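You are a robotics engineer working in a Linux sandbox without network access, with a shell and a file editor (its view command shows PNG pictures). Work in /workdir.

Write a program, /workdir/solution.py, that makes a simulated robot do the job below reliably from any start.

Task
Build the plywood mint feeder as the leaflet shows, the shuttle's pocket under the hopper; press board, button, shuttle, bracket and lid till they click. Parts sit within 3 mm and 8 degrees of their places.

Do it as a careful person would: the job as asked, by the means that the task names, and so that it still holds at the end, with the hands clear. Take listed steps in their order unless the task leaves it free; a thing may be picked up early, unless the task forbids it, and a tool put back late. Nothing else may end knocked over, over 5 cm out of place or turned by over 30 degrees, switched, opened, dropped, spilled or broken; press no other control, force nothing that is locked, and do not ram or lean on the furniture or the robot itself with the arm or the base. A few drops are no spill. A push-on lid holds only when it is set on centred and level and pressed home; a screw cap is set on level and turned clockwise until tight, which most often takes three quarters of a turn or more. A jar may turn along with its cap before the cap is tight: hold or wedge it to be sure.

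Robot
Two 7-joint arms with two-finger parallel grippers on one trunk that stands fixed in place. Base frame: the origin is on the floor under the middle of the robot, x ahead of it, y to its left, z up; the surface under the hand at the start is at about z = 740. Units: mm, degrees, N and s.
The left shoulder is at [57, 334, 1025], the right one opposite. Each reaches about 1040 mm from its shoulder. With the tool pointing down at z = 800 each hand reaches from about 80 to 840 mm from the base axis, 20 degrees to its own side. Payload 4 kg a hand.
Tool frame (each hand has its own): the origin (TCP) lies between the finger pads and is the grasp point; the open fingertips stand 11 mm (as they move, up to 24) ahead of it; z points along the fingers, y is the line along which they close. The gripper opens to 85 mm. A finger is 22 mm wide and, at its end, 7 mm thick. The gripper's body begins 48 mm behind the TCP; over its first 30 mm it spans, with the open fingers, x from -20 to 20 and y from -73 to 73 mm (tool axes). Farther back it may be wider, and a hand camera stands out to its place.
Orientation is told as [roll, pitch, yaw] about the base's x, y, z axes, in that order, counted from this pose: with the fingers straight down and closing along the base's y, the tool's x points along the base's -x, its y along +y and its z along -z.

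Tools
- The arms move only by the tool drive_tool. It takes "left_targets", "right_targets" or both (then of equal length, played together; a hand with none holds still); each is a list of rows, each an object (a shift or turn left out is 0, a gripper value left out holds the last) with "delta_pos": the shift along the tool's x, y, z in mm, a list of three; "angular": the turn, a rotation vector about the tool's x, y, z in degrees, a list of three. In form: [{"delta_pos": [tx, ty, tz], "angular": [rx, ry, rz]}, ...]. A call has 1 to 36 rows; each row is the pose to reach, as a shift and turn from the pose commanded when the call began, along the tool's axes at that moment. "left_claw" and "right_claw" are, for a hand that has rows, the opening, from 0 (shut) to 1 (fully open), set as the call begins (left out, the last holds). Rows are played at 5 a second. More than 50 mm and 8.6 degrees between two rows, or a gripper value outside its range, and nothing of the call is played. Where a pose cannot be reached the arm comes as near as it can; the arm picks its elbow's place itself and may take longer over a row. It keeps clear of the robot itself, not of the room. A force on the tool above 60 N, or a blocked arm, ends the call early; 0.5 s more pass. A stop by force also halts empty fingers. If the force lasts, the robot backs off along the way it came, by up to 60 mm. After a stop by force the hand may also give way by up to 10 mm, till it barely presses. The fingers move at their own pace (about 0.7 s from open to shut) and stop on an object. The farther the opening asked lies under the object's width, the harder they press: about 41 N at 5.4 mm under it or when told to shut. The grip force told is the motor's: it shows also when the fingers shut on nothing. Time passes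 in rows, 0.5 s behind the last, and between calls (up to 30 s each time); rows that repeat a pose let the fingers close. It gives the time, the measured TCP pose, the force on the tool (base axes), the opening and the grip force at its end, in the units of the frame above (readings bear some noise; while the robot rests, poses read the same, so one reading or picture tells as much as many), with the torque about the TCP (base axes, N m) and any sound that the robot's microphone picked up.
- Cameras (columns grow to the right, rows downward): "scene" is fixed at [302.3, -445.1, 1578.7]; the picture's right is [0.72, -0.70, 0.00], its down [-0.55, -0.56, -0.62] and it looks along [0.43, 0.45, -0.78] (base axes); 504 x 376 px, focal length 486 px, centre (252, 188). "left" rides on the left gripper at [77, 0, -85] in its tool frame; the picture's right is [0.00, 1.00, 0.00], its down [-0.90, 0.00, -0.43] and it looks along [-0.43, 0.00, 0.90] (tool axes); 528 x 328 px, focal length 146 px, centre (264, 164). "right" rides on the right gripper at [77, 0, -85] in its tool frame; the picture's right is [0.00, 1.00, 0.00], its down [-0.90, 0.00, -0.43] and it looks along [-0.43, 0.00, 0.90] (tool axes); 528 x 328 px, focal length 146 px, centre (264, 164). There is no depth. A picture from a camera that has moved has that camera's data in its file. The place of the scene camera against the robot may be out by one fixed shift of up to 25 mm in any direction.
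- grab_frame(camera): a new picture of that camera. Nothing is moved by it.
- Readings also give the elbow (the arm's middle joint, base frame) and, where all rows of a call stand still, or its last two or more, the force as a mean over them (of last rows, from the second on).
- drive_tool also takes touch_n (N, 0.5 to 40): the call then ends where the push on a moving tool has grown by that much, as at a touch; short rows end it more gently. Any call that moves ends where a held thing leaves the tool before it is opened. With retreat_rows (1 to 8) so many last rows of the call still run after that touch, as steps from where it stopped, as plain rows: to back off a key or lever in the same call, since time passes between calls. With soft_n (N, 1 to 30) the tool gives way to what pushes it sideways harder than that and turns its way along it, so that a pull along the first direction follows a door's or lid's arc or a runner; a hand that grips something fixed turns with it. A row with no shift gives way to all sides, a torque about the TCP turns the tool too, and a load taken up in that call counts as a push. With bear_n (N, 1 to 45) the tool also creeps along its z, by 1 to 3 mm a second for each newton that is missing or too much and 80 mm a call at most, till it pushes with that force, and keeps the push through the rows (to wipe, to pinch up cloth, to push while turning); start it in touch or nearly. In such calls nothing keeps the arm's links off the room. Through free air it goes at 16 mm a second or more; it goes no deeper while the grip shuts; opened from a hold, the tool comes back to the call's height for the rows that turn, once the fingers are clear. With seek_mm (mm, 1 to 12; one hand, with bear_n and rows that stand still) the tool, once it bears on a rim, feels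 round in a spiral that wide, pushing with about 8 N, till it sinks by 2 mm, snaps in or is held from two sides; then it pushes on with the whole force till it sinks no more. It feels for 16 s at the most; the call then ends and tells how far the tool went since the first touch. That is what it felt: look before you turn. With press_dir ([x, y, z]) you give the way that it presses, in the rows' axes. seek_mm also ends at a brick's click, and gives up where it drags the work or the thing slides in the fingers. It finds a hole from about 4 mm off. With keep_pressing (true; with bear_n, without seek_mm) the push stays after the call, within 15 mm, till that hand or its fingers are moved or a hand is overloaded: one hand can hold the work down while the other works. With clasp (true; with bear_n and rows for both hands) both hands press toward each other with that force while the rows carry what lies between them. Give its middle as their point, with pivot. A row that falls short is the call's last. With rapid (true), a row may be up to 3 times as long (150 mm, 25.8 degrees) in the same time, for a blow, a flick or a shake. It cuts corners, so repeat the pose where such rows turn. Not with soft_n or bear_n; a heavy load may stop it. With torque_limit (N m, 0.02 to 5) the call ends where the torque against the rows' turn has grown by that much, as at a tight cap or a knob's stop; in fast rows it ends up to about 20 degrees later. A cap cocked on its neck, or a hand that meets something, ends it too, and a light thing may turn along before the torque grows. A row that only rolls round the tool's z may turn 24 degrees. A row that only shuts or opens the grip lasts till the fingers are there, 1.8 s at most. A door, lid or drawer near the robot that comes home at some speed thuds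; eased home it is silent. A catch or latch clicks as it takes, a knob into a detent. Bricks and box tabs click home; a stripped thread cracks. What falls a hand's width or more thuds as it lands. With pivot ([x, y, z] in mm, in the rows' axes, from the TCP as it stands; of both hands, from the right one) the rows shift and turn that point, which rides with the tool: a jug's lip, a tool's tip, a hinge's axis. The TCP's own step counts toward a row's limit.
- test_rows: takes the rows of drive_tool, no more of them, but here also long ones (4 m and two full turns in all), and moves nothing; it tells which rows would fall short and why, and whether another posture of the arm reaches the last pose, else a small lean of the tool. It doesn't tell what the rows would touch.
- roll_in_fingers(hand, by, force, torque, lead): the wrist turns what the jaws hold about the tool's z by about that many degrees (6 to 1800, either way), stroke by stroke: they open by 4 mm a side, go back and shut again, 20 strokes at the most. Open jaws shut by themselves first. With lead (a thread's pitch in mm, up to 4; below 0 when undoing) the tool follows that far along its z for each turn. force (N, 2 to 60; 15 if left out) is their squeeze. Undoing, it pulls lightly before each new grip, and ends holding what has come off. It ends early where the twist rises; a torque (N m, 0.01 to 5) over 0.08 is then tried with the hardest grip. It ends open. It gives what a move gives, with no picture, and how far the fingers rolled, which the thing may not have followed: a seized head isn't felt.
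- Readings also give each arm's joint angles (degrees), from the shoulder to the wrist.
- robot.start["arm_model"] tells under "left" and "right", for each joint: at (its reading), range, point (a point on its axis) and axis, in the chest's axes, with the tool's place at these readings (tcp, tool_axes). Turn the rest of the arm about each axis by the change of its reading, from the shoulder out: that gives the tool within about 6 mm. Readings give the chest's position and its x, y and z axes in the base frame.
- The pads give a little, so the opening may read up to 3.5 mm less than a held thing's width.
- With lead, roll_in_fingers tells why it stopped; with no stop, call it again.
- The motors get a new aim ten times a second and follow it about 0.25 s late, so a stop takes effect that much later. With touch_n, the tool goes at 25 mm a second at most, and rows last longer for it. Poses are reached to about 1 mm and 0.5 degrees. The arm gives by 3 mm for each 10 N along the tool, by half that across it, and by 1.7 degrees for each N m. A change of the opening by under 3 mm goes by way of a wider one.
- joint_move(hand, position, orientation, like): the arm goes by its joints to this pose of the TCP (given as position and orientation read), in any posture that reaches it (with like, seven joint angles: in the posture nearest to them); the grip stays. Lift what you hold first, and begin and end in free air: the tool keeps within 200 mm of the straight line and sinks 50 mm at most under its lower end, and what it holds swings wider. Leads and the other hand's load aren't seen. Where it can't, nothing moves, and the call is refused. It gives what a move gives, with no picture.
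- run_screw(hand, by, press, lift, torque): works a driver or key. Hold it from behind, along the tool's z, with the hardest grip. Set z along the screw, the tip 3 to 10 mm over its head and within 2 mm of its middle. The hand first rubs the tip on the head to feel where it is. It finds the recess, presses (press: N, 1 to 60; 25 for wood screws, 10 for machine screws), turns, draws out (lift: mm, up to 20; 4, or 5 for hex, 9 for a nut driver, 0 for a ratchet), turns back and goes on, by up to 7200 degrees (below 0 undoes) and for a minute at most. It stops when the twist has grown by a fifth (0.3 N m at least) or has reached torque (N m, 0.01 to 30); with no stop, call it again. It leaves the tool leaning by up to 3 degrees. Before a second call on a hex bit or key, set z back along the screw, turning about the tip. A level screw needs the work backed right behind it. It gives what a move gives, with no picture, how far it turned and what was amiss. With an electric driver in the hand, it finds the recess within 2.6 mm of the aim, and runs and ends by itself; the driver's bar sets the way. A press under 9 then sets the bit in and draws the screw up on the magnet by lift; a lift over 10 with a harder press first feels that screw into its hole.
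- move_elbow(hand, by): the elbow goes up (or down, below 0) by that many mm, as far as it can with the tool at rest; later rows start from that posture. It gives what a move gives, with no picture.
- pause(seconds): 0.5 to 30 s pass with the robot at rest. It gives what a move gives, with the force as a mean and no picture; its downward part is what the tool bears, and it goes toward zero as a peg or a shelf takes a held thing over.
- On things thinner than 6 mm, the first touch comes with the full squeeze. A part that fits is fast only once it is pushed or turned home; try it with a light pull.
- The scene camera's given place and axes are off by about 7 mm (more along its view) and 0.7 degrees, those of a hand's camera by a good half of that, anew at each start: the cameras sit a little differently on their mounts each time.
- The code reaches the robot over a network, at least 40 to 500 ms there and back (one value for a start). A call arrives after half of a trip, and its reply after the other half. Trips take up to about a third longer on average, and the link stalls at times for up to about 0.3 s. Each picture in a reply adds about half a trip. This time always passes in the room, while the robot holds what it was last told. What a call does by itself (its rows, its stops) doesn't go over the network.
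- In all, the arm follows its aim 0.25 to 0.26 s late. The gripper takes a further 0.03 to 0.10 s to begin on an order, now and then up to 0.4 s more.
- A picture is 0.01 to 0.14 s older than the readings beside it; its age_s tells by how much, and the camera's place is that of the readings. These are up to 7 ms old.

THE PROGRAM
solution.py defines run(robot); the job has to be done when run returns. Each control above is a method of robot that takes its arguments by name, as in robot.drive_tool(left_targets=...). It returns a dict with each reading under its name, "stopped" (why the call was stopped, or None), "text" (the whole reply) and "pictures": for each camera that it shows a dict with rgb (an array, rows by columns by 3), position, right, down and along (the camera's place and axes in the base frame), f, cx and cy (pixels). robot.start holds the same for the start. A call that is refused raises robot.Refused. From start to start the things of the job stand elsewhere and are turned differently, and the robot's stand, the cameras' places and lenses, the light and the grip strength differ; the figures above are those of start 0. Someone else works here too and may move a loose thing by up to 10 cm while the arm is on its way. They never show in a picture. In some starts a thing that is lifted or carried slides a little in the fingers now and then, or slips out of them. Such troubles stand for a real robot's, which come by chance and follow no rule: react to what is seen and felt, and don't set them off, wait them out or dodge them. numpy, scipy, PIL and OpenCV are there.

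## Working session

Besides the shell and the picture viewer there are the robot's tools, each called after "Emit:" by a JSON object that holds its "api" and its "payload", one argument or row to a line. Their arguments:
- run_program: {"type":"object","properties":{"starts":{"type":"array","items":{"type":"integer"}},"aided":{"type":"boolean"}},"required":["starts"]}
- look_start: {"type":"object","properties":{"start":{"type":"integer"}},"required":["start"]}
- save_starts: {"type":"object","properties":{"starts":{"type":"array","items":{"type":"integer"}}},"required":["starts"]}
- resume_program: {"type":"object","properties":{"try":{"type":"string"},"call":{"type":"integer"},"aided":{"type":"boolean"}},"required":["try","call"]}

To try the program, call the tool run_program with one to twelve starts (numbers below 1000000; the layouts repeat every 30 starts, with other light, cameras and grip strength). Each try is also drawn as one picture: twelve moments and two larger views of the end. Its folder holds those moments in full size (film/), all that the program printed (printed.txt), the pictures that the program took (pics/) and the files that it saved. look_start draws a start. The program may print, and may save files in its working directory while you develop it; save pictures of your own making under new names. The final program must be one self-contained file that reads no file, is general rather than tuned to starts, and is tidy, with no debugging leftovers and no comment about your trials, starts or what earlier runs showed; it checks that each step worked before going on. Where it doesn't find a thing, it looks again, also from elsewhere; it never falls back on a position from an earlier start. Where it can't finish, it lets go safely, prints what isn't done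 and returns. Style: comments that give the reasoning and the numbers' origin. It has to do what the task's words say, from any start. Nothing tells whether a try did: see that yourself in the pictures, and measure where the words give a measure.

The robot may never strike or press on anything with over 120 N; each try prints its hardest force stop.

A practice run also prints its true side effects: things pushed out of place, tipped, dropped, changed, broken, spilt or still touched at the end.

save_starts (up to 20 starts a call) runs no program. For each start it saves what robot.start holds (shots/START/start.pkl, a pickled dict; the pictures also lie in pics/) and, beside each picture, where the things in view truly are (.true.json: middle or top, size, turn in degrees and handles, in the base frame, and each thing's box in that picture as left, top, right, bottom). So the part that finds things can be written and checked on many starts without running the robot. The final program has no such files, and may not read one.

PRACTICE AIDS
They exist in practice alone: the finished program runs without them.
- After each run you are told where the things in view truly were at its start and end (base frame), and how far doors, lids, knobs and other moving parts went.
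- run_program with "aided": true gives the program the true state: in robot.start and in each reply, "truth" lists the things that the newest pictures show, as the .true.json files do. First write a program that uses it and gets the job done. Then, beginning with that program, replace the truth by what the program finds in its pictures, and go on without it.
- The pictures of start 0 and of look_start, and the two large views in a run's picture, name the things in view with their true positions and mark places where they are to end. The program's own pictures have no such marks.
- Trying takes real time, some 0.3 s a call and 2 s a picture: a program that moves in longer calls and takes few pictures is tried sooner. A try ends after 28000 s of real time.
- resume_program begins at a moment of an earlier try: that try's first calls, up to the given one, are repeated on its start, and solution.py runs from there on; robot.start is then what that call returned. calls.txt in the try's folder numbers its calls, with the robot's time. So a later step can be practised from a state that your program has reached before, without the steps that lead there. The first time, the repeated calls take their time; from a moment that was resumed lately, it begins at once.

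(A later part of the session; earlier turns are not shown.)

```bash
cd /workdir && cat src/e_arm.py src/f_plan.py
```

```text
# ---------------------------------------------------------------------------
# The arms
# ---------------------------------------------------------------------------

UPPER_ARM, FOREARM, HAND_LENGTH = 421.0, 314.5, 309.5  # as the robot's arm model gives them


class Trouble(Exception):
    """A move or a step that did not go as meant."""


def clearance(points, things):
    """How near the points come to the things or the table; 30 mm stands for anything farther."""
    least = min(30.0, points[:, 2].min() - TABLE + 2)  # the table's height is sure, the rest to 2 mm
    low, high = points.min(0), points.max(0)
    for thing in things:
        shape = thing.kind.shape
        if np.linalg.norm(np.clip(thing.middle, low, high) - thing.middle) < shape.radius + least:
            local = apply(inv(thing.pose), points)
            local = local[((local > shape.low - 30) & (local < shape.high + 30)).all(1)]
            if len(local):
                least = min(least, shape.depth_of(local).min())
    return least


@functools.lru_cache(None)
def hand_points(opening):
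    return np.r_[hand_shape(min(opening, 85)).skin, WRIST.skin[::2]]


def turned_apart(pose):
    """The tool's orientation as a tilt (a rotation vector) on top of a yaw."""
    tilt = swing(-UP, pose[:3, 2])
    return rotvec(tilt), heading(inv(tilt) @ pose @ TOOL_DOWN)


def glide(a, b, laps):
    """Poses from a to b that turn about the vertical the short way, plus so many whole turns."""
    (tilt_a, yaw_a), (tilt_b, yaw_b) = turned_apart(a), turned_apart(b)
    spin = wrap(yaw_b - yaw_a) + 360 * laps
    count = math.ceil(max(gap(a, b)[0] / 30, (abs(spin) + np.linalg.norm(tilt_b - tilt_a)) / 7.5, 1))
    return [shift(*(a[:3, 3] + share * (b - a)[:3, 3])) @ turn(*(tilt_a + share * (tilt_b - tilt_a)))
            @ turn(z=yaw_a + share * spin) @ TOOL_DOWN for share in np.linspace(0, 1, count + 1)]


class Arm:
    """One arm with its hand and camera. `held` is the thing in the hand, at the pose `grip`."""

    def __init__(self, robot, side):
        self.robot, self.side, self.sign = robot, side, 1 if side == "left" else -1
        self.shoulder = np.array([60.0, 330.0 * self.sign, 1025.0])
        self.parking = self.own(420, 470, 1060, 60)
        self.lens, self.clicks = Lens(), 0
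        self.held, self.grip, self.pinch, self.first_seen = None, None, None, None
        self.note(robot.start)
        self.mount = inv(self.pose) @ picture_pose(robot.start["pictures"][side])

    def own(self, x, y, z, yaw, tilt=0.0):
        """A pose that is given for the left arm, mirrored to this one's side."""
        return shift(x, y * self.sign, z) @ turn(z=yaw * self.sign) @ turn(y=-tilt) @ TOOL_DOWN

    def note(self, reply):
        self.pose = shift(*reply[self.side + "_position"])
        self.pose[:3, :3] = Rotation.from_euler("xyz", reply[self.side + "_orientation"], True).as_matrix()
        self.pose = self.pose @ TOOL_DOWN
        self.opening, self.joints = reply[self.side + "_opening"], reply[self.side + "_joint angles"]
        self.force = np.array(reply[self.side + "_contact_force"])
        if self.held:
            self.held.pose = self.pose @ self.grip
        return reply

    def call(self, control, **arguments):
        """Also keeps count of the joints that are heard to snap home, less those that pop out."""
        try:
            reply = getattr(self.robot, control)(**arguments)
        except self.robot.Refused as refusal:
            raise Trouble(str(refusal)) from refusal
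        heard = reply.get("heard") or ""
        self.clicks += heard.count("snap") - heard.count("pop")
        dbg_call(control, reply)  #D
        return reply

    def look(self):
        picture = self.call("grab_frame", camera=self.side)["pictures"][self.side]
        return View(picture, self.lens, picture_pose(picture) @ inv(self.mount), self.opening)

    # --- What the arm can reach ---

    def posture(self, pose):
        """The wrist's place and its three angles, with the elbow at its highest."""
        wrist = pose[:3, 3] - HAND_LENGTH * pose[:3, 2]
        span, along = np.linalg.norm(wrist - self.shoulder), unit(wrist - self.shoulder)
        over = unit(UP - along * along[2])
        bend = math.acos(np.clip((span ** 2 + FOREARM ** 2 - UPPER_ARM ** 2) / (2 * span * FOREARM), -1, 1))
        forearm = math.cos(bend) * along - math.sin(bend) * over
        under = -math.sin(bend) * along - math.cos(bend) * over
        x, y, z = forearm @ pose[:3, :3]
        aside = math.atan2(pose[:3, 2] @ np.cross(forearm, under), pose[:3, 2] @ under)
        return wrist, span, *np.degrees([aside, math.acos(np.clip(z, -1, 1)), -self.sign * math.atan2(y, x)])

    def strain(self, pose):
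        """How much of its room the arm uses up at this pose: over 1, the pose is ruled out.

        The bounds keep off the stretched arm (735 mm), the straight wrist, the joints' stops (175,
        117 and 175 degrees), the other arm's parking place and whatever stands beside the mat.
        """
        wrist, span, fifth, sixth, seventh = self.posture(pose)
        across = self.sign * np.array([wrist[1], pose[1, 3]])
        return max(abs(span - 520) / 198, abs(fifth) / 130, abs(sixth - 64) / 48, abs(seventh) / 160,
                   *np.abs(across - 180) / 390, (620 - wrist[0]) / 440)

    def route(self, start, end, things, load=None):
        """Poses that go up, across and down again, or None.

        The way across is 20 mm over whatever is under the hand and its load (points in the tool's
        frame), so that a part that slips has not far to fall. The leaflet is too tall for that: where
        it is in the way, the hand first draws back from it.
        """
        points = np.r_[hand_points(round(self.opening))[::6], hand_points(20)[::6], np.zeros((0, 3)) if load is None else load]
        tall = [thing for thing in things if thing.kind is LEAFLET]
        floor = ndimage.grey_dilation(height_map([thing for thing in things if thing not in tall]), size=9) + 20
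        backs = [shift(*(unit((self.shoulder - pose[:3, 3]) * (1, 0.5, 0)) * 130)) @ pose for pose in (start, end)]
        for stops in ([start, end], [start, backs[1], end], [start, backs[0], end], [start, *backs, end]):
            poses = []
            for a, b in zip(stops, stops[1:]):
                ways = [glide(a, b, laps) for laps in (0, -1, 1)]
                poses += min(ways, key=lambda way: np.abs(np.unwrap([self.posture(pose)[4] for pose in way],
                                                                    period=360)).max().round())[bool(poses):]
            placed = np.array([apply(pose, points) for pose in poses])
            heights = np.array([pose[2, 3] for pose in poses])
            heights += np.maximum(0, (floor[cell_of(placed)] - placed[..., 2]).max(1))
            if load is None:  # what it is on its way to may have been moved into its path
                heights = np.maximum(heights, min(end[2, 3], TABLE + 180))
            # The arm cuts corners, so it climbs early and sinks late, and never dips between two humps.
            heights = ndimage.maximum_filter1d(heights, 3) if np.ptp(heights) < 150 else heights
            heights = np.minimum(np.maximum.accumulate(heights), np.maximum.accumulate(heights[::-1])[::-1])
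            poses = [shift(z=height - pose[2, 3]) @ pose for pose, height in zip(poses, heights)]
            worst = max(1.0, self.strain(start), self.strain(end)) + 0.05
            nearest = min(10, *[clearance(apply(pose, points), tall) - 1 for pose in (start, end)])
            if all(self.strain(pose) < worst and clearance(apply(pose, points), tall) > nearest for pose in poses):
                return [poses[0], *poses, poses[-1], end, end]
        return None

    # --- Moves ---

    def drive(self, poses, opening=None, **options):
        """One call. Rows count from the pose as it was read, so that errors don't add up."""
        rows = [{"delta_pos": step[:3, 3].tolist(), "angular": rotvec(step).tolist()}
                for step in inv(self.pose) @ np.array(poses)]
        if opening is not None:
            options[self.side + "_claw"] = float(np.clip(opening / 85, 0, 1))
        reply = self.note(self.call("drive_tool", **{self.side + "_targets": rows}, **options))
        dbg_reply(self, reply, options, poses[-1])  #D
        if self.held and (self.opening < self.pinch.width - 4.5 or "left the tool" in (reply["stopped"] or "")):
            self.held.lost, self.held = True, None
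            raise Trouble("the part left the fingers")
        return reply

    def follow(self, poses, stride=45.0, **options):
        """Goes through the poses in rows of `stride` mm and 8 degrees at most. Gives the last reply."""
        poses = list(poses)
        while True:
            rows = [self.pose]
            while poses and len(rows) <= 20:  # so that a call turns by less than half a turn
                distance, angle = gap(rows[-1], poses[0])
                count = math.ceil(max(distance / stride, angle / 8, 1e-3))
                rows.append(between(rows[-1], poses.pop(0) if count == 1 else poses[0], 1 / count))
            reply = self.drive(rows[1:], **options)
            if reply["stopped"] and "touch_n" in options:
                return reply
            distance, angle = gap(self.pose, rows[-1])
            if reply["stopped"] or distance > 25 or angle > 5:
                raise Trouble(reply["stopped"] or f"the {self.side} hand fell short")
            if not poses:
                return reply

    def travel(self, target, things, opening=None):
        """Goes to the target without touching the things; the fingers open on the way up."""
        load = apply(self.grip, self.held.kind.shape.skin[::3]) if self.held else None
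        poses = self.route(self.pose, target, [thing for thing in things if thing is not self.held], load)
        if poses is None:
            raise Trouble(f"the {self.side} hand has no free way")
        if gap(self.pose, poses[0])[0] > 5:
            self.follow(poses[:2], 20 if self.held else 30)
        self.follow(poses[1:], 30 if self.held else 45, opening=opening)

    def fingers(self, opening):
        self.drive([self.pose], opening)

    def press(self, force, seconds, **options):
        """Creeps straight down till it bears with that force."""
        return self.drive([self.pose] * round(5 * seconds), bear_n=force,
                          press_dir=(-self.pose[2, :3]).tolist(), **options)

    def settle(self, target, within, pivot=(0, 0, 0)):
        """Brings a point of the tool over its place at the target. Each move ends some 0.5 mm astray
        and one under 0.7 mm is not made, so it tries a few times, going up and down by turns."""
        for _ in range(7):
            off = apply(target, pivot) - apply(self.pose, pivot)
            if np.linalg.norm(off[:2]) < within and abs(off[2]) < 2.5 and gap(self.pose, target)[1] < 0.7:
                return
            goal = shift(z=(0 if np.linalg.norm(off) > 1.2 else 1.2 if off[2] > 0 else -1.2)) @ target
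            self.follow([goal, goal], 20)


# ---------------------------------------------------------------------------
# Choosing grips and places
# ---------------------------------------------------------------------------

TAKE_PLAY, LEAVE_PLAY = 14, 8  # how much wider than a part the fingers are before and after


def twins(kind):
    """The turns about its z that leave a thing the same."""
    return [turn(z=angle) for angle in range(0, 360, 360 // kind.folds if kind.folds else 15)]


class Grasp:
    """A pinch taken along a line, with the tool tilted about that line away from the part's z."""

    def __init__(self, pinch, line, tilt):
        self.pinch, self.tilt = pinch, tilt
        self.frame = shift(*pinch.middle)
        self.frame[:3, :3] = np.c_[np.cross(line, -UP), line, -UP]
        self.frame = self.frame @ turn(y=tilt)

    def tool(self, pose):
        """The tool's pose for the part's. Tilted pads reach down with a corner, which then goes next
        to the pinch's middle: no deeper than the fingertips would, and 1 mm over the table."""
        tool, depth = pose @ self.frame, self.pinch.depth
        tip, middle = tip_reach(self.pinch.width - 2), tool[2, 3]
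        tool = tool @ shift(max(0, 11 - depth) * np.clip(2 * tool[2, 0], -1, 1), 0, depth - tip)
        lowest = apply(tool, [(x, y * (self.pinch.width / 2 + 11), tip) for x in (-11, 11) for y in (-1, 1)])[:, 2]
        return shift(z=max(0, middle - depth - lowest.reshape(2, 2).mean(1).min(), TABLE + 1 - lowest.min())) @ tool


def grasps(kind, pose):
    """The grasps whose line is about level and whose tool comes from above."""
    for pinch in kind.pinches:
        if pinch.line is not None:
            lines = [pinch.line, -pinch.line]
        else:
            level = heading(inv(pose)) if lean(pose) < 10 else math.degrees(math.atan2(pose[2, 1], pose[2, 0]))
            lines = [turn(z=level + angle)[:3, 0] for angle in range(0, 360, 15)]
        for line in lines:
            if abs(pose[2, :3] @ line) < (0.45 if pinch.line is not None else 0.2):
                options = [Grasp(pinch, line, tilt) for tilt in range(-165, 181, 15)]
                yield from (grasp for grasp in options if (pose @ grasp.frame)[2, 2] < -0.35)


def pose_cost(arm, tool, opening, things):
    """What speaks against the hand coming straight down to this pose; infinite if it can't."""
    strain = max(arm.strain(tool), arm.strain(shift(z=70) @ tool))
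    if strain > 1:
        return np.inf
    points = apply(tool, hand_points(round(opening)))
    room = clearance(points, things)
    if room > 1:
        sweep = np.concatenate([points[k::3] + UP * rise for k, rise in zip((0, 1, 2, 0, 1, 2), (6, 14, 25, 40, 60, 85))])
        room = min(room, clearance(sweep, things))
    return strain ** 4 + 4 / room + (lean(tool @ TOOL_DOWN) / 45) ** 2 if room > 1 else np.inf


class Move:
    """A thing is to be taken by an arm with a grasp, and brought to the pose `goal`."""

    def __init__(self, arm, thing, grasp, goal, cost):
        self.arm, self.thing, self.grasp, self.goal, self.cost = arm, thing, grasp, goal, cost


def takes(arms, thing, things, most_tilt=180):
    """The ways in which the thing can be taken, the best first."""
    found = []
    for grasp, arm in itertools.product(grasps(thing.kind, thing.pose), arms):
        if abs(grasp.tilt) <= most_tilt:
            cost = pose_cost(arm, grasp.tool(thing.pose), grasp.pinch.width + TAKE_PLAY, things)
            found.append(Move(arm, thing, grasp, None, cost + 1.5 * (not grasp.pinch.good)))
    return sorted((move for move in found if move.cost < np.inf), key=lambda move: move.cost)


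def best_move(moves, goals, things, tries=150):
    """The best pair of a way to take the thing and one of the goals, which come with their costs."""
    pairs = []
    for move, (cost, goal) in itertools.product(moves, goals):
        take = move.grasp.tool(move.thing.pose)
        put = goal @ inv(move.thing.pose) @ take
        strain = move.arm.strain(put)
        if strain <= 1:
            spin = abs(move.arm.posture(put)[4] - move.arm.posture(take)[4])
            pairs.append((move.cost + cost + spin / 400, strain ** 4, move, goal, take, put))
    options, known = [], {}
    for cost, _, move, goal, take, put in sorted(pairs, key=lambda pair: pair[0] + pair[1]):
        others = [thing for thing in things if thing is not move.thing]
        key = (move.arm, move.grasp.pinch, put.round(1).tobytes())
        if key not in known:
            if len(known) >= tries and options:
                break
            known[key] = pose_cost(move.arm, put, move.grasp.pinch.width + LEAVE_PLAY, others)
        if known[key] < np.inf:
            options.append((cost + known[key], move, goal, take, put, others))
    for cost, move, goal, take, put, others in sorted(options, key=lambda option: option[0])[:40]:
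        load = apply(inv(take) @ move.thing.pose, move.thing.kind.shape.skin[::3])
        if move.arm.route(take, put, others, load) and move.arm.route(move.arm.parking, take, things):
            return Move(move.arm, move.thing, move.grasp, goal, cost)
    return None


def room_map(things, area):
    """For each cell, how far it is from the mat's rim and from the things. Tall ones count as 40 mm
    wider all round, since the hand's body has to pass them."""
    heights = height_map(things)
    low = ndimage.distance_transform_edt(area & (heights < TABLE + 1))
    tall = ndimage.distance_transform_edt(heights < TABLE + 40)
    return np.minimum(low * CELL, tall * CELL - 40)


def handy(arms, point):
    """How easily the arms' upright hands get there, as the worse one's strain."""
    costs = []
    for arm in arms:
        yaw = math.degrees(math.atan2(*(point - arm.shoulder)[1::-1]))
        costs.append(arm.strain(shift(*point) @ turn(z=yaw + 180) @ TOOL_DOWN))
    return max(costs)


def base_places(arms, base, things, area):
    """Free places for the base at which both hands reach all of the feeder, with their costs."""
    room = room_map([thing for thing in things if thing is not base], area)
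    inside = np.mgrid[-95:96:10, -70:71:10, 0:1].reshape(3, -1).T
    marks = [(-76, 34, 130), (76, 34, 130), (-38, -36, 90), (52, -36, 90), (22, 30, 230)]
    poses = [shift(x, y, TABLE) @ turn(z=yaw) for x in range(360, 601, 20) for y in range(-140, 141, 20)
             for yaw in range(0, 360, 30)]
    places = []
    for pose in [base.pose, *poses]:
        free = room[cell_of(apply(pose, inside))].min()
        if free > 6:
            strain = max(handy(arms, point) for point in apply(pose, marks))
            distance, angle = gap(pose, base.pose)
            if strain < 0.97:
                places.append((2 * strain ** 6 + 20 / min(free, 50) + distance / 400 + angle / 180, pose))
    return sorted(places, key=lambda place: place[0])


def spare_places(arms, thing, rest, things, area):
    """Free places to set a thing down in this attitude, from which one of the arms takes it easily."""
    room = room_map([other for other in things if other is not thing], area)
    size = np.linalg.norm((thing.kind.shape.high - thing.kind.shape.low)[:2]) / 2
    spots = []
    for x, y in itertools.product(range(300, 761, 20), range(-500, 501, 20)):
        point = np.array([x, y, TABLE + 60])
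        free = room[cell_of(point)] - size
        strain = min(handy([arm], point) for arm in arms)
        if free > 12 and strain < 0.93:
            spots.append((strain ** 6 + 30 / min(free, 60) + np.linalg.norm(point - thing.middle) / 400, point))
    chosen = []
    for cost, point in sorted(spots, key=lambda spot: spot[0]):
        if len(chosen) < 14 and all(np.linalg.norm(point - other) > 70 for _, other in chosen):
            chosen.append((cost, point))
    centred = shift(*(apply(rest, thing.kind.shape.centre) * (-1, -1, 0))) @ rest
    return [(cost, shift(*point[:2], TABLE) @ turn(z=yaw) @ centred) for cost, point in chosen
            for yaw in range(0, 360, 30)]


def prod_pose(arms, point, things):
    """An arm and a pose at which its shut fingertips are on that point, or None."""
    options = []
    for arm, yaw, tilt in itertools.product(arms, range(0, 360, 15), (0, 10, 20)):
        tool = shift(*point) @ turn(z=yaw) @ turn(y=tilt) @ TOOL_DOWN @ shift(z=-tip_reach(0))
        options.append((pose_cost(arm, shift(z=10) @ tool, 0, things) + gap(arm.pose, tool)[0] / 1000, arm, tool))
    cost, arm, tool = min(options, key=lambda option: option[0])
    return (arm, tool) if cost < np.inf else None
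```

```bash
cd /workdir && cat src/g_job.py; cat dev/z_debug.py dev/sheet.py dev/mk.sh build.py
```

```text
# ---------------------------------------------------------------------------
# The job
# ---------------------------------------------------------------------------

class Step:
    """A part's seat in the base's frame, and how far it is pushed in from its first touch.

    A part that has to click comes with the point of it at which it can be pressed home. `host` is
    the part whose play it has to follow.
    """

    def __init__(self, kind, seat, depth, click_point=None, host=None):
        self.kind, self.seat, self.depth = kind, shift(*seat), depth
        self.click_point, self.host, self.part = click_point, host, None


def leaflet_steps():
    bracket = Step(BRACKET, (22, 30, 79), 8, (38, 0, 20))
    return [Step(BOARD, (-38, -36, 19), 4, (0, 0, 4)), Step(BUTTON, (52, -36, 15), 10, (0, 0, 23)),
            Step(CUP, (-31, 22, 15), 2), Step(SERVO, (5.5, 53, 49), 10),
            Step(WALL, (-76, 34, 4), 11), Step(WALL, (76, 34, 4), 11), Step(DECK, (0, 34, 73), 10),
            Step(SHUTTLE, (0, 53, 79.6), 4, (-2, 2, 17.6)), bracket,
            Step(TUBE, (22, 30, 87.5), 13, host=bracket), Step(LID, (22, 30, 163.5), 9, (0, 0, 11.8), bracket)]


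# Where the hands look from (x, y, z, yaw, tilt): over the leaflet's top, then lower for the detail.
HIGH_STATIONS = ((450, 120, 1080, 0, 0), (540, 150, 1060, 5, 30), (500, 380, 1080, 60, 0), (600, 330, 1060, 45, 25))
LOW_STATIONS = ((600, 350, 920, 90), (610, 200, 920, 135), (450, 330, 920, 180), (450, 80, 920, 90))
SEARCH_ORDER = (BASE, DECK, WALL, WALL, RACK, BOARD, STAND, CUP, TUBE, SHUTTLE, BRACKET, BUTTON, LID, SERVO, PAD)
FOUND = 0.3  # wrong poses get a merit of 0.27 at most


def top_of(thing):
    return apply(thing.pose, thing.kind.shape.corners)[:, 2].max()


def over(thing, tool, opening):
    """The tool's pose, lifted till the fingers are 22 mm over the thing."""
    return shift(z=top_of(thing) + 22 - apply(tool, hand_points(round(opening)))[:, 2].min()) @ tool


class Job:
    def __init__(self, robot):
        self.arms = [Arm(robot, "left"), Arm(robot, "right")]
        self.kit = [Thing(kind) for kind in (LEAFLET, *SEARCH_ORDER)]
        self.leaflet, self.base = self.kit[:2]
        self.steps, self.area = leaflet_steps(), None

    @property
    def things(self):
        """Those whose places are known."""
        return [thing for thing in self.kit if not thing.lost and not (thing.seat is not None and self.base.lost)]

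    def others(self, thing):
        return [other for other in self.things if other is not thing]

    def go(self, arm, target, opening=None):
        for other in self.arms:
            if other is not arm and gap(other.pose, other.parking)[0] > 30:
                other.travel(other.parking, self.things)
        arm.travel(target, self.things, opening)

    def put(self, thing, pose):
        """Notes where a thing is. The base takes along what is built on it."""
        thing.pose, thing.lost = pose, False
        for part in self.kit if thing is self.base else ():
            if part.seat is not None:
                part.pose = pose @ part.seat

    # --- Finding things ---

    def get_ready(self):
        """Lifts the hands over everything, and brings each arm into the posture that the plans assume."""
        for arm in self.arms:
            arm.follow([shift(-30, 0, 1100 - arm.pose[2, 3]) @ arm.pose], opening=85)
        for arm in self.arms:
            if arm.joints[1] < 0 or arm.joints[6] < 0:
                arm.note(arm.call("joint_move", hand=arm.side, position=[400, 300 * arm.sign, 1100],
                                  orientation=[0, 0, 45 * arm.sign], like=[-20, 22, -45, 90, 15, 80, 110]))
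            arm.follow([arm.parking])

    def look_from(self, stations):
        """A view from each (arm, pose) that there is a way to."""
        views = []
        for arm, pose in stations:
            if not any(each.held for each in self.arms if each is not arm) \
                    and arm.route(arm.pose, pose, self.things):
                self.go(arm, pose, None if arm.held else 85)
                views.append(arm.look())
        return views

    def survey(self):
        """Looks over the whole mat, learns how the cameras sit and finds the kit."""
        views = []
        for stations, arms in ((HIGH_STATIONS, self.arms), (LOW_STATIONS, self.arms[::-1])):
            views += self.look_from([(arm, arm.own(*station)) for arm in arms for station in stations])
            self.area = mat_area(views)
            pose = find_leaflet(views, self.area)
            if pose is not None:
                self.put(self.leaflet, pose)
        for thing in self.kit[1:]:
            pose, worth = search(thing.kind, views, self.things, self.area)
            dbg(f"found {thing.kind.name} {worth:.2f}")  #D
            # Until the base has shown the cameras' errors, nothing fits well.
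            if worth > (FOUND if thing.kind.pinches and thing is not self.base else FOUND / 2):
                self.put(thing, pose)
                if thing is self.base:
                    calibrate([thing], [(4, 4, 0, 0, 0, 2)], views, (8, 6, 5, 4, 3, 3, 2, 2))
        sharp = [thing for thing in self.things if thing.kind not in (LEAFLET, TUBE, STAND, PAD)]
        calibrate(sharp, [doubt_of(thing.kind, thing.pose, 3) for thing in sharp], views, (3, 2, 2))

    def stations_round(self, point):
        """Three poses from which the nearer hand sees that place, high enough for any lost part."""
        arm = next((arm for arm in self.arms if arm.held), self.arms[int(point[1] < 0)])
        way = (point - arm.shoulder) * (1, 1, 0)
        place = arm.shoulder + unit(way) * np.clip(np.linalg.norm(way), 380, 610)
        height = max([TABLE + 110] + [top_of(thing) for thing in self.kit if thing.seat is not None]) + 55
        return [(arm, shift(*place[:2], height) @ turn(z=math.degrees(math.atan2(way[1], way[0])) + 180 + side)
                 @ TOOL_DOWN) for side in (-115, 0, 115)]

    def near(self, point, radius):
        return self.area & (np.hypot(MAP_X - point[0], MAP_Y - point[1]) < radius)

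    def find_again(self, thing):
        """Looks for a lost thing: round its last place, then over the whole mat."""
        wide = [(arm, shift(z=30) @ arm.own(*station)) for arm in self.arms for station in LOW_STATIONS + HIGH_STATIONS[1::2]]
        rounds = [(wide, self.area)]
        if thing.pose is not None:
            rounds.insert(0, (self.stations_round(thing.middle), self.near(thing.middle, 200)))
        views = []
        for stations, area in rounds:
            views += self.look_from(stations)
            pose, worth = search(thing.kind, views, self.things, area)
            if worth < 0.55 and thing is not self.base:
                pose, worth = max((pose, worth), search(thing.kind, views, self.things, area, True), key=lambda pair: pair[1])
            dbg(f"find again {thing.kind.name} {worth:.2f} {None if pose is None else (pose[:3, 3], round(heading(pose)), round(lean(pose)))}")  #D
            for view in views[-3:]:  #D
                dbg_view(self, view, "again", [] if pose is None else [(thing.kind.shape, pose)], bodies(self.things))  #D
            if worth > FOUND:
                return self.put(thing, pose)
        raise Trouble(f"the {thing.kind.name} was not found")

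    def confirm(self, thing, view):
        """Fits a loose thing anew in a close view; gives how far it is from where it was thought to be.

        Some things look much the same after a half turn, and any may have been moved by 10 cm.
        """
        shape, others, options = thing.kind.shape, bodies(self.others(thing)), []
        for angle in (0, 180) if thing.kind in (BOARD, SERVO, DECK) else (0,):
            pose = thing.pose @ shift(*shape.centre) @ turn(z=angle) @ shift(*-shape.centre)
            pose = fit(shape, pose, [view], doubt_of(thing.kind, pose, 3) * (1, 1, 0.1, 0.5, 0.5, 1), others)
            options.append((pose, merit(match(shape, pose, [view], others))))
        pose, worth = max(options, key=lambda option: option[1])
        moved = worth < 0.55 and search(thing.kind, [view], self.others(thing), self.near(thing.middle, 130))[1] > worth + 0.12
        dbg(f"confirm {thing.kind.name} {[round(float(o[1]), 2) for o in options]} moved {np.round(gap(pose, thing.pose), 1)} {moved}")  #D
        dbg_view(self, view, "confirm", [(shape, pose)], others)  #D
        if moved or worth < FOUND:
            thing.lost = True
            raise Trouble(f"the {thing.kind.name} is not where it was")
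        off = gap(pose, thing.pose)
        self.put(thing, pose)
        return off

    # --- Handling ---

    def take(self, move):
        arm, thing, pinch = move.arm, move.thing, move.grasp.pinch
        opening = pinch.width + TAKE_PLAY
        self.go(arm, over(thing, move.grasp.tool(thing.pose), opening), opening)
        if self.confirm(thing, arm.look())[1] > 90:
            raise Trouble(f"the {thing.kind.name} lies the other way round")
        tool = move.grasp.tool(thing.pose)
        arm.settle(shift(z=-16) @ over(thing, tool, opening), 1.2)
        arm.follow([tool], 4, touch_n=8)
        if gap(arm.pose, tool)[0] > 1.5 and abs(arm.force[2]) < 3:
            arm.follow([tool], 4, touch_n=8)
        dbg(f"take {thing.kind.name} {arm.side} tilt {move.grasp.tilt} good {pinch.good} off {(inv(tool) @ arm.pose)[:3, 3]} j {arm.joints}")  #D
        thing.lost = True  # unless all goes well, the fingers may have pushed it
        if arm.pose[2, 3] > tool[2, 3] + 3:
            raise Trouble(f"the fingers did not get round the {thing.kind.name}")
        arm.fingers(0)
        if not -3.5 < arm.opening - pinch.width < 3:
            dbg(f"  opening {arm.opening} for {pinch.width}")  #D
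            arm.fingers(opening)
            raise Trouble(f"the fingers did not close on the {thing.kind.name}")
        # The pads bring the part to their middle, and turn flat sides square to them.
        grip = inv(arm.pose) @ thing.pose
        middle, line = apply(grip, pinch.middle), grip[:3, :3] @ move.grasp.frame[:3, 1]
        square = np.eye(4) if pinch.line is None else swing(line, np.array(Y_LINE))
        arm.grip = shift(middle[0], 0, middle[2]) @ square @ shift(*-middle) @ grip
        arm.held, arm.pinch, thing.lost = thing, pinch, False
        dbg_grip(self, arm, arm.look(), "taken")  #D

    def let_go(self, arm):
        thing, arm.held = arm.held, None
        arm.fingers(arm.pinch.width + LEAVE_PLAY)
        arm.follow([over(thing, arm.pose, arm.opening)], 12)

    def set_down(self, arm, goal):
        thing = arm.held
        self.go(arm, shift(z=16) @ goal @ inv(arm.grip))
        arm.follow([shift(z=7) @ goal @ inv(arm.grip)], 5, touch_n=5)
        arm.press(4, 2.4)
        dbg(f"set down {thing.kind.name} off {(thing.pose - goal)[:3, 3]} force {arm.force}")  #D
        self.let_go(arm)
        self.put(thing, shift(*(thing.pose - goal)[:2, 3]) @ goal)
        self.confirm(thing, arm.look())

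    def move_aside(self, thing, moves):
        """Plans to set a thing down where it is easily taken: upright, or else nearer to upright."""
        kind = thing.kind
        rests = [kind.rests[kind is BRACKET]] + sorted((rest for rest in kind.falls if 30 < lean(rest) < lean(thing.pose) - 30), key=lean)
        for rest in rests:
            goals = spare_places(self.arms, thing, rest, self.things, self.area)
            if lean(rest) > 30:
                goals = [(cost, goal @ twin) for cost, goal in goals[:36] for twin in twins(kind)]
            for first in range(0, len(moves), 12):
                move = best_move(moves[first:first + 12], goals, self.things)
                if move:
                    return move
        return None

    def fetch_base(self):
        places = base_places(self.arms, self.base, self.things, self.area)
        if places and not any(pose is self.base.pose for _, pose in places):
            move = best_move(takes(self.arms, self.base, self.things), places[:200], self.things)
            if move:
                self.take(move)
                self.set_down(move.arm, move.goal)

    # --- Building ---

    def missing_clicks(self, more=0):
        return more + sum(step.click_point is not None and step.part is not None for step in self.steps) \
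            - sum(arm.clicks for arm in self.arms)

    def track_base(self, view):
        others = bodies(self.others(self.base))
        pose = fit(BASE.shape, self.base.pose, [view], (3, 3, 0, 0, 0, 2), others)
        worth = merit(match(BASE.shape, pose, [view], others))
        dbg(f"  base {worth:.2f} shift {(pose - self.base.pose)[:2, 3]} turn {wrap(heading(pose) - heading(self.base.pose)):.2f}")  #D
        if worth < FOUND:
            self.base.lost = True
            raise Trouble("the base is not where it was")
        self.put(self.base, pose)

    def install(self, arm, step, goal):
        thing, seat = arm.held, inv(self.base.pose) @ goal
        if step.host:
            play = step.host.part.seat @ inv(step.host.seat)
            seat = shift(*(apply(play, seat[:3, 3]) - seat[:3, 3])[:2]) @ seat

        def height():
            return thing.pose[2, 3] - TABLE - seat[2, 3]

        def above(rise):
            return shift(z=step.depth + rise) @ self.base.pose @ seat @ inv(arm.grip)

        def tell(what, reply=None):  #D
            dbg(f"  {what}: {(inv(self.base.pose @ seat) @ thing.pose)[:3, 3]} {rotvec(inv(self.base.pose @ seat) @ thing.pose)} F {arm.force} o {arm.opening} {dbg_extra(reply)}")  #D

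        home = min(2.0, step.depth / 2 + 0.5)
        for attempt in range(3):
            self.go(arm, above(16))
            view = arm.look()
            self.track_base(view)
            dbg_grip(self, arm, view, "hover")  #D
            arm.settle(above(3.5), 0.5, arm.grip[:3, 3])
            tell("settled")  #D
            reply = arm.press(5, 3)
            tell("5 N", reply)  #D
            if height() > home:
                reply = arm.press(9, 0.6, seek_mm=3 + 2 * attempt)
                tell("seek", reply)  #D
            for force in (10, 18) if step.click_point else ():
                if self.missing_clicks(1) > 0 and height() < step.depth:
                    reply = arm.press(force, 1.2)
                    tell(f"{force} N", reply)  #D
            if height() < home or step.click_point and self.missing_clicks(1) <= 0:
                break
        else:
            raise Trouble(f"the {thing.kind.name} did not go into its place")
        self.let_go(arm)
        view = arm.look()
        thing.seat = seat
        self.track_base(view)
        others = bodies(self.others(thing))
        pose = fit(thing.kind.shape, thing.pose, [view], (2, 2, 0, 0, 0, 2 * bool(thing.kind.folds)), others)
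        dbg(f"  seated {thing.kind.name} {merit(match(thing.kind.shape, pose, [view], others)):.2f} {(inv(thing.pose) @ pose)[:3, 3]} {rotvec(inv(thing.pose) @ pose)}")  #D
        dbg_view(self, view, "seated", [(thing.kind.shape, pose)], others)  #D
        thing.seat, thing.pose, step.part = inv(self.base.pose) @ pose, pose, thing

    def press_home(self):
        """Presses on the clicking parts, the likeliest first, till as many have snapped as are built in.

        A push on the tube or the lid levers the bracket off its pegs, so that comes first and last.
        """
        steps = {step.kind: step for step in self.steps if step.part}
        for kind in (BRACKET, SHUTTLE, LID, BOARD, BUTTON, BRACKET):
            if kind in steps and self.missing_clicks() > 0:
                prod = prod_pose(self.arms, apply(steps[kind].part.pose, steps[kind].click_point), self.things)
                if prod:
                    arm, tool = prod
                    self.go(arm, shift(z=18) @ tool, 0)
                    arm.settle(shift(z=8) @ tool, 1.2)
                    for force in (4, 10):
                        if self.missing_clicks() > 0:
                            reply = arm.press(force, 2)
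                            dbg(f"prod {kind.name} {force} N {(arm.pose - tool)[:3, 3]} {arm.force} {dbg_extra(reply)}")  #D
                    arm.follow([shift(z=25) @ arm.pose], 12)
        self.arms[0].clicks += self.missing_clicks()

    def build(self, step):
        """One try at a step: the part goes into its place, or first to where it can be taken upright."""
        parts = [thing for thing in self.things if thing.kind is step.kind and thing.seat is None]
        goals = [(0, self.base.pose @ step.seat @ twin) for twin in twins(step.kind)]
        moves = sorted((move for part in parts for move in takes(self.arms, part, self.things)), key=lambda move: move.cost)
        # A wall would hardly stand on the mat, so it goes in however the hand has to lean.
        direct = best_move([move for move in moves if abs(move.grasp.tilt) <= 15 or step.kind is WALL], goals, self.things)
        move = direct or self.move_aside(parts[0], [move for move in moves if move.thing is parts[0]])
        if move is None:
            raise Trouble(f"there is no way to take the {step.kind.name}")
        self.take(move)
        if direct:
            self.install(move.arm, step, move.goal)
        else:
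            self.set_down(move.arm, move.goal)

    def recover(self):
        """Clears the hands after trouble, and finds what is lost."""
        for arm in self.arms:
            if arm.held:
                thing = arm.held
                rest = thing.kind.rests[thing.kind is BRACKET]
                for _, goal in spare_places(self.arms, thing, rest, self.things, self.area):
                    tool = goal @ inv(arm.grip)
                    if pose_cost(arm, tool, arm.opening + LEAVE_PLAY, self.others(thing)) < 4:
                        self.set_down(arm, goal)
                        break
            elif arm.pose[2, 3] < TABLE + 160:
                arm.follow([shift(z=min(70, TABLE + 170 - arm.pose[2, 3])) @ arm.pose], 15)
        for thing in self.kit:
            if thing.lost and thing.kind.pinches:
                self.find_again(thing)

    def persist(self, done, action):
        troubled = False
        for _ in range(8):
            try:
                if troubled or any(thing.lost and thing.kind.pinches for thing in self.kit):
                    self.recover()
                troubled = False
                action()
                if done():
                    return
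            except Trouble as trouble:
                print(f"Trying again: {trouble}.")
                dbg(f"TROUBLE {trouble}")  #D
                troubled = True
        raise Trouble("too many tries have failed")


def run(robot):
    job = Job(robot)
    dbg_start(job)  #D
    try:
        job.get_ready()
        job.survey()
        job.persist(lambda: True, job.fetch_base)
        for step in job.steps:
            job.persist(lambda: step.part, lambda: job.build(step))
            job.persist(lambda: True, job.press_home)
    except Trouble as trouble:
        print(f"Giving up: {trouble}.")
    for arm in job.arms:
        arm.travel(arm.parking, job.things)


# ---- debug helpers (development builds only) ----
import pickle as _pickle, atexit as _atexit
np.set_printoptions(precision=1, suppress=True, linewidth=220)
_D = dict(n=0, clock=0.0, calls=0, log=open("log.txt", "w"), job=None)
def dbg(text):
    print(f"[{_D['clock']:.0f}/{_D['calls']}] {text}", file=_D["log"], flush=True)
def dbg_start(job):
    _D["job"] = job
def dbg_extra(reply):
    if not reply: return ""
    known = ("clock", "left", "right", "chest", "text", "pictures", "truth", "arm_model")
    more = {k: v for k, v in reply.items() if not k.startswith(known) and v}
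    lines = [l for l in reply["text"].split("\n") if not l.startswith(known) and not l.startswith(tuple(more))]
    return f"{more} {lines or ''}" if more or lines else ""
def dbg_call(control, reply):
    _D["calls"] += 1
    _D["clock"] = reply.get("clock", _D["clock"])
    if control != "drive_tool" and reply.get("heard"): dbg(f"    {control} heard {reply['heard']}")
    if reply.get("truth"): _D["truth"] = reply["truth"]
def dbg_reply(arm, reply, options, aim):
    miss = gap(arm.pose, aim)
    if "bear_n" not in options and (miss[0] > 7.5 or miss[1] > 2):
        dbg(f"    miss {arm.side} {(arm.pose - aim)[:3, 3]} {miss[1]:.1f} {options}")
    if "bear_n" not in options and dbg_extra(reply):
        dbg(f"    reply {arm.side} {options} F {arm.force} {dbg_extra(reply)}")
def dbg_view(job, view, tag, scene, others):
    _D["n"] += 1
    im = cv2.resize(np.clip(view.rgb[:, :, ::-1], 0, 255).astype("u1"), None, fx=2, fy=2, interpolation=cv2.INTER_CUBIC).copy()
    for i, (sh, T) in enumerate(scene):
        P, a, off, cl = view.edges(sh, T, scene[:i] + scene[i + 1:] + list(others), 2)
        for p, o, c in zip(view.project(P), off, cl):
            cv2.circle(im, tuple(((p + .5) * 2).astype(int)), 0, (255, 255, 0) if c * np.exp(-o * o) > .4 else (255, 0, 255), -1)
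    cv2.putText(im, f"{_D['n']} {tag} t={_D['clock']:.0f}", (270, 20), 0, 0.6, (0, 255, 255), 1)
    cv2.imwrite(f"v{_D['n']:03d}_{tag}.jpg", im, [1, 92])
    _pickle.dump(dict(rgb=np.float16(view.rgb), stated=view.stated, error=view.lens.error, tool=view.tool, focal=view.focal, middle=view.middle,
                      opening=[round(a.opening) for a in job.arms if a.lens is view.lens][0],
                      things=[(t.kind.name, t.pose, t.seat) for t in job.things], truth=_D.get('truth'), poses=[T for _, T in scene],
                      lenses=[(a.lens.error, a.lens.mat) for a in job.arms]), open(f"v{_D['n']:03d}_{tag}.pkl", "wb"))
    dbg(f"  (view {_D['n']} {tag})")
def dbg_restore(robot, path):
    d = _pickle.load(open(path, "rb"))
    robot.start["pictures"] = {s: robot.grab_frame(camera=s)["pictures"][s] for s in ("left", "right")}
    job = Job(robot)
    kinds = {k.name: k for k in (*SEARCH_ORDER, LEAFLET)}
    for name, pose, seat in d["things"]:
        t = next(t for t in job.kit if t.kind.name == name and t.lost); t.pose, t.seat, t.lost = pose, seat, False
        if t.kind is BASE: job.base = t
    job.area = (MAP_X > 285) & (MAP_X < 1010) & (np.abs(MAP_Y) < 600)
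    for arm, (error, mat) in zip(job.arms, d.get("lenses", [(d["error"], None)] * 2)):
        arm.lens.error, arm.lens.mat = error, mat
    return job
def dbg_truth(job, side, names):
    for t in job.robot.grab_frame(camera=side).get("truth", []):
        if any(n in t["name"] for n in names): print("   ", {k: v for k, v in t.items() if k not in ("box", "size")})
def dbg_grip(job, arm, view, tag):
    shape, others = arm.held.kind.shape, bodies(job.others(arm.held))
    before, out = view.tool @ arm.grip, ""
    for doubt in ((4, 0.5, 0, 0.5, 5, 2), (4, 0.5, 4, 0.5, 5, 2)):
        p = fit(shape, before, [view], doubt, others, (8, 6, 4, 3, 2, 2), view.tool[:3, :3])
        out += f" | {merit(match(shape, p, [view], others)):.2f} {(apply(p, shape.centre) - apply(before, shape.centre)) @ view.tool[:3, :3]} {rotvec(p @ inv(before)) @ view.tool[:3, :3]}"
    dbg(f"  grip {tag} {arm.held.kind.name} o {arm.opening} {merit(match(shape, before, [view], others)):.2f}{out}")
    dbg_view(job, view, tag, [(shape, before)], others)
import sys,cv2,numpy as np,glob
# sheet.py run cols x0 y0 x1 y1 scale ids...
run=sys.argv[1]; n=int(sys.argv[2]); x0,y0,x1,y1=map(int,sys.argv[3:7]); s=float(sys.argv[7]); ims=[]
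for k in sys.argv[8:]:
    r,k=(k.split(':') if ':' in k else (run,k))
    f=glob.glob(f'/workdir/runs/{r}/v{int(k):03d}_*.jpg')[0]
    im=cv2.resize(cv2.imread(f)[y0:y1,x0:x1],None,fx=s,fy=s,interpolation=cv2.INTER_AREA if s<1 else cv2.INTER_CUBIC); cv2.putText(im,f.split('/')[-1][:-4],(3,14),0,.5,(0,255,255),1); ims.append(im)
while len(ims)%n: ims.append(ims[0]*0)
cv2.imwrite('/tmp/a.png',np.vstack([np.hstack(ims[i:i+n]) for i in range(0,len(ims),n)]))
#!/bin/bash
# mk.sh x.py : development build with another run()
cd /workdir && python3 build.py && cat dev/$1 >> solution.py
"""python3 build.py [final] : joins src/ into solution.py"""
import glob,sys,re
s=''.join(open(f).read() for f in sorted(glob.glob('/workdir/src/?_*.py')))
if 'final' in sys.argv:
    s=''.join(l for l in s.splitlines(True) if not l.rstrip().endswith('#D'))
    assert 'dbg' not in s
else:
    s+=open('/workdir/dev/z_debug.py').read()
compile(s,'solution.py','exec')
open('/workdir/solution.py','w').write(s); print(len(s.splitlines()),'lines')
```

```bash
cd /workdir && ls runs | tail -8; grep -v "grip " runs/015_start4/log.txt | cut -c1-230 | sed -n 15,110p
```

```text
013_start10
014_start10
015_start0
015_start1
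015_start2
015_start3
015_start4
015_start5
[68/39] found bracket pad 0.70
[98/41] confirm base [0.79] moved [0.1 0.1] False
[98/41]   (view 1 confirm)
[102/44] take base left tilt 15 good True off [ 0.1 -0.3 -0.5] j [15.6, 65.8, -11.4, 44.3, -4.4, 65.9, 74.4]
[103/46]   (view 2 taken)
[110/50] set down base off [0.2 0.6 0.2] force [ 0.3 -0.2  1.9]
[114/53] confirm base [0.72] moved [0.2 0.2] False
[114/53]   (view 3 confirm)
[121/56] confirm board [0.68, 0.51] moved [0.3 0. ] False
[121/56]   (view 4 confirm)
[124/59] take board left tilt 0 good True off [-0.4  0.3  0.7] j [51.4, 46.0, 22.2, 99.8, -25.9, 39.2, -39.1]
[125/61]   (view 5 taken)
[131/64]   base 0.70 shift [-0.1  0.3] turn 0.06
[131/64]   (view 6 hover)
[134/66]   settled: [-0.2 -0.1  6.9] [-0.3  0.1 -0.2] F [ 0.1 -0.5  0.2] o 53.9 
[137/67]   5 N: [ 0.4  0.3 -0.2] [-0.1 -0.1 -0.2] F [0.4 0.1 5.3] o 53.9 {'heard': 'snap'} 
[140/70]   base 0.63 shift [ 0.1 -0.3] turn 0.11
[140/70]   seated board 0.65 [-0.7 -0.2  0. ] [-0.   0.  -0.3]
[140/70]   (view 7 seated)
[156/76] confirm button [0.78] moved [0.5 0. ] False
[156/76]   (view 8 confirm)
[158/78] take button right tilt 0 good True off [ 0.3 -0.2 -0.1] j [-6.1, 39.5, -11.0, 109.4, 13.1, 32.2, -58.5]
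[159/80]   (view 9 taken)
[164/83]   base 0.74 shift [0.2 0.3] turn -0.05
[164/83]   (view 10 hover)
[166/85]   settled: [ 0.1  0.2 13.3] [ 0.1  0.2 -0.1] F [0.2 0.6 0.2] o 30.6 
[169/86]   5 N: [-0.1 -0.   1.1] [ 0.1  0.2 -0.1] F [-1.5 -1.3  5.4] o 30.6 {'heard': 'snap'} 
[172/89]   base 0.77 shift [-0.  -0.4] turn -0.13
[172/89]   seated button 0.69 [-0.5  0.7 -0. ] [-0. -0. -0.]
[172/89]   (view 11 seated)
[187/94] confirm cup [0.61] moved [0.3 0. ] False
[187/94]   (view 12 confirm)
[190/97] take cup left tilt 0 good True off [0.1 0.6 0.3] j [27.2, 42.0, 4.9, 99.5, -5.4, 38.7, -4.4]
[192/99]   (view 13 taken)
[196/102]   base 0.73 shift [-0.6  0.4] turn 0.07
[196/102]   (view 14 hover)
[200/106]   settled: [ 0.5 -0.1  6.5] [ 0.2 -0.4 -0.4] F [ 0.9  0.3 -0.6] o 44.4 
[204/107]   5 N: [ 1.4 -0.6 -0.3] [ 0.2 -0.5 -0.4] F [-1.2  0.8  4.5] o 44.4 
[206/110]   base 0.77 shift [0.1 0.4] turn -0.01
[206/110]   seated cup 0.54 [ 0.6 -0.7 -0. ] [ 0.  0. -0.]
[206/110]   (view 15 seated)
[212/113] confirm servo [0.8, 0.56] moved [0.8 1.2] False
[212/113]   (view 16 confirm)
[215/115] take servo left tilt 0 good True off [0.1 0.9 0.2] j [-2.9, 58.5, 10.4, 62.1, -10.6, 60.1, -3.2]
[216/117]   (view 17 taken)
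[224/121]   base 0.79 shift [-0.1 -0.4] turn 0.01
[224/121]   (view 18 hover)
[228/125]   settled: [-0.5  0.  13.2] [0. 0. 0.] F [ 0.1 -0.8  0.3] o 12.1 
[231/126]   5 N: [-0.8  0.4  1.2] [0.1 0.  0.1] F [-0.4  1.6  4.6] o 12.1 
[234/129]   base 0.71 shift [-0.   0.2] turn -0.00
[234/129]   seated servo 0.50 [-0.6 -0.3  0. ] [-0.   0.  -0.6]
[234/129]   (view 19 seated)
[239/131] confirm wall [0.83] moved [0.5 0.4] False
[239/131]   (view 20 confirm)
[242/133] take wall left tilt 0 good True off [-0.3  0.2  0.4] j [7.6, 50.2, 7.3, 70.7, -6.0, 59.9, 0.1]
[243/135]   (view 21 taken)
[248/138]   base 0.78 shift [ 0.1 -0.4] turn -0.06
[248/138]   (view 22 hover)
[250/140]   settled: [ 0.2  0.4 14.7] [0.4 0.1 0. ] F [-0.1 -0.6  0.2] o 6.2 
[254/141]   5 N: [-0.2  0.   1.5] [ 0.2 -0.   0. ] F [-0.9  1.4  4.5] o 6.2 
[256/144]   base 0.75 shift [-0.4 -0.6] turn -0.09
[256/144]   seated wall 0.77 [ 0.3  0.8 -0. ] [-0.   0.   0.4]
[256/144]   (view 23 seated)
[261/146] confirm wall [0.75] moved [0.5 0.6] False
[261/146]   (view 24 confirm)
[265/149] take wall left tilt 15 good True off [ 0.2 -0.1 -0.2] j [0.7, 41.2, 4.1, 92.3, -5.9, 31.4, 6.4]
[266/151]   (view 25 taken)
[273/155]   base 0.54 shift [-1.4  1.4] turn -0.64
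[273/155]   (view 26 hover)
[274/156]   settled: [ 0.1 -0.1 14.9] [ 0.2 -0.4  0.2] F [-0.6 -0.2  0.1] o 6.0 
[278/157]   5 N: [ 0.  -0.5 12.1] [ 0.1 -0.1  0.3] F [-0.5 -0.4  4.5] o 6.0 
[294/158]   seek: [-0.3 -1.2  8. ] [-0.3  0.5 -0.6] F [ 2.2 -0.8  7.8] o 6.0 {'the left tool went since the first touch': [0.0, 0.7, -4.2]} 
[296/159]     miss left [-1.9  0.8 -7.4] 1.5 {}
[297/161]   base 0.53 shift [-1.1  1.1] turn -0.30
[297/161]   (view 27 hover)
[300/164]   settled: [ 0.  -0.1 14.2] [ 0.2 -0.2 -0. ] F [-0.2  0.7  0.5] o 6.0 
[304/165]   5 N: [-0.5 -1.1  8.1] [-0.  -0.  -0.1] F [ 0.4 -0.6  3.8] o 6.0 
[321/166]   seek: [ 2.  -7.7  2.2] [ 0.2 -1.1  0.7] F [-2.8  7.3  7.6] o 6.3 {'the left tool went since the first touch': [6.5, 1.3, -5.7]} 
[324/169]   base 0.57 shift [-4.6  0.9] turn -0.91
[324/169]   (view 28 hover)
[329/174]   settled: [ 0.1 -0.2 14.2] [-0.3 -0.3 -0.4] F [ 0.3 -0.5 -0.2] o 6.0 
[332/175]   5 N: [-1.  -1.6  4. ] [-0.5  0.  -0.5] F [-0.2  0.1  4.5] o 6.0 
[347/176]   seek: [ 1.2 -5.7 -5.3] [-0.4  0.7 -0.6] F [ 0.6 -0.7  0.4] o 6.0 {'stopped': 'stopped in row 3 (left hand): it sank and bears again, or is held from two sides; the commanded pose is now the measured one', 'the left too
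[349/179]   base 0.34 shift [-3.2  2.3] turn -0.03
[349/179]   seated wall 0.74 [-0.7 -2.6 -0. ] [-0.  -0.   0.6]
[349/179]   (view 29 seated)
[362/184] confirm deck [0.86, 0.72] moved [0.3 0.3] False
[362/184]   (view 30 confirm)
[365/186] take deck right tilt 0 good True off [0.5 0.9 0.8] j [-4.3, 58.9, -34.1, 74.1, 34.7, 57.4, 54.7]
[367/188]   (view 31 taken)
[372/191]   base 0.65 shift [-5.3 -0.4] turn 0.00
[372/191]   (view 32 hover)
[378/197]   settled: [ 0.1  0.4 14.1] [ 0.  -0.4  0.1] F [ 0.  -0.2 -0.6] o 57.9 
[381/198]   5 N: [-0.2  0.4  6.5] [ 0.2 -0.5  0.1] F [ 0.4 -0.8  5.4] o 57.9 
[398/199]   seek: [1.9 1.  6.3] [ 0.1  0.1 -0.4] F [0.5 0.5 7.6] o 57.9 {'the right tool went since the first touch': [0.4, -2.7, -0.2]} 
[401/202]   base 0.82 shift [ 0.2 -0.1] turn -0.15
```

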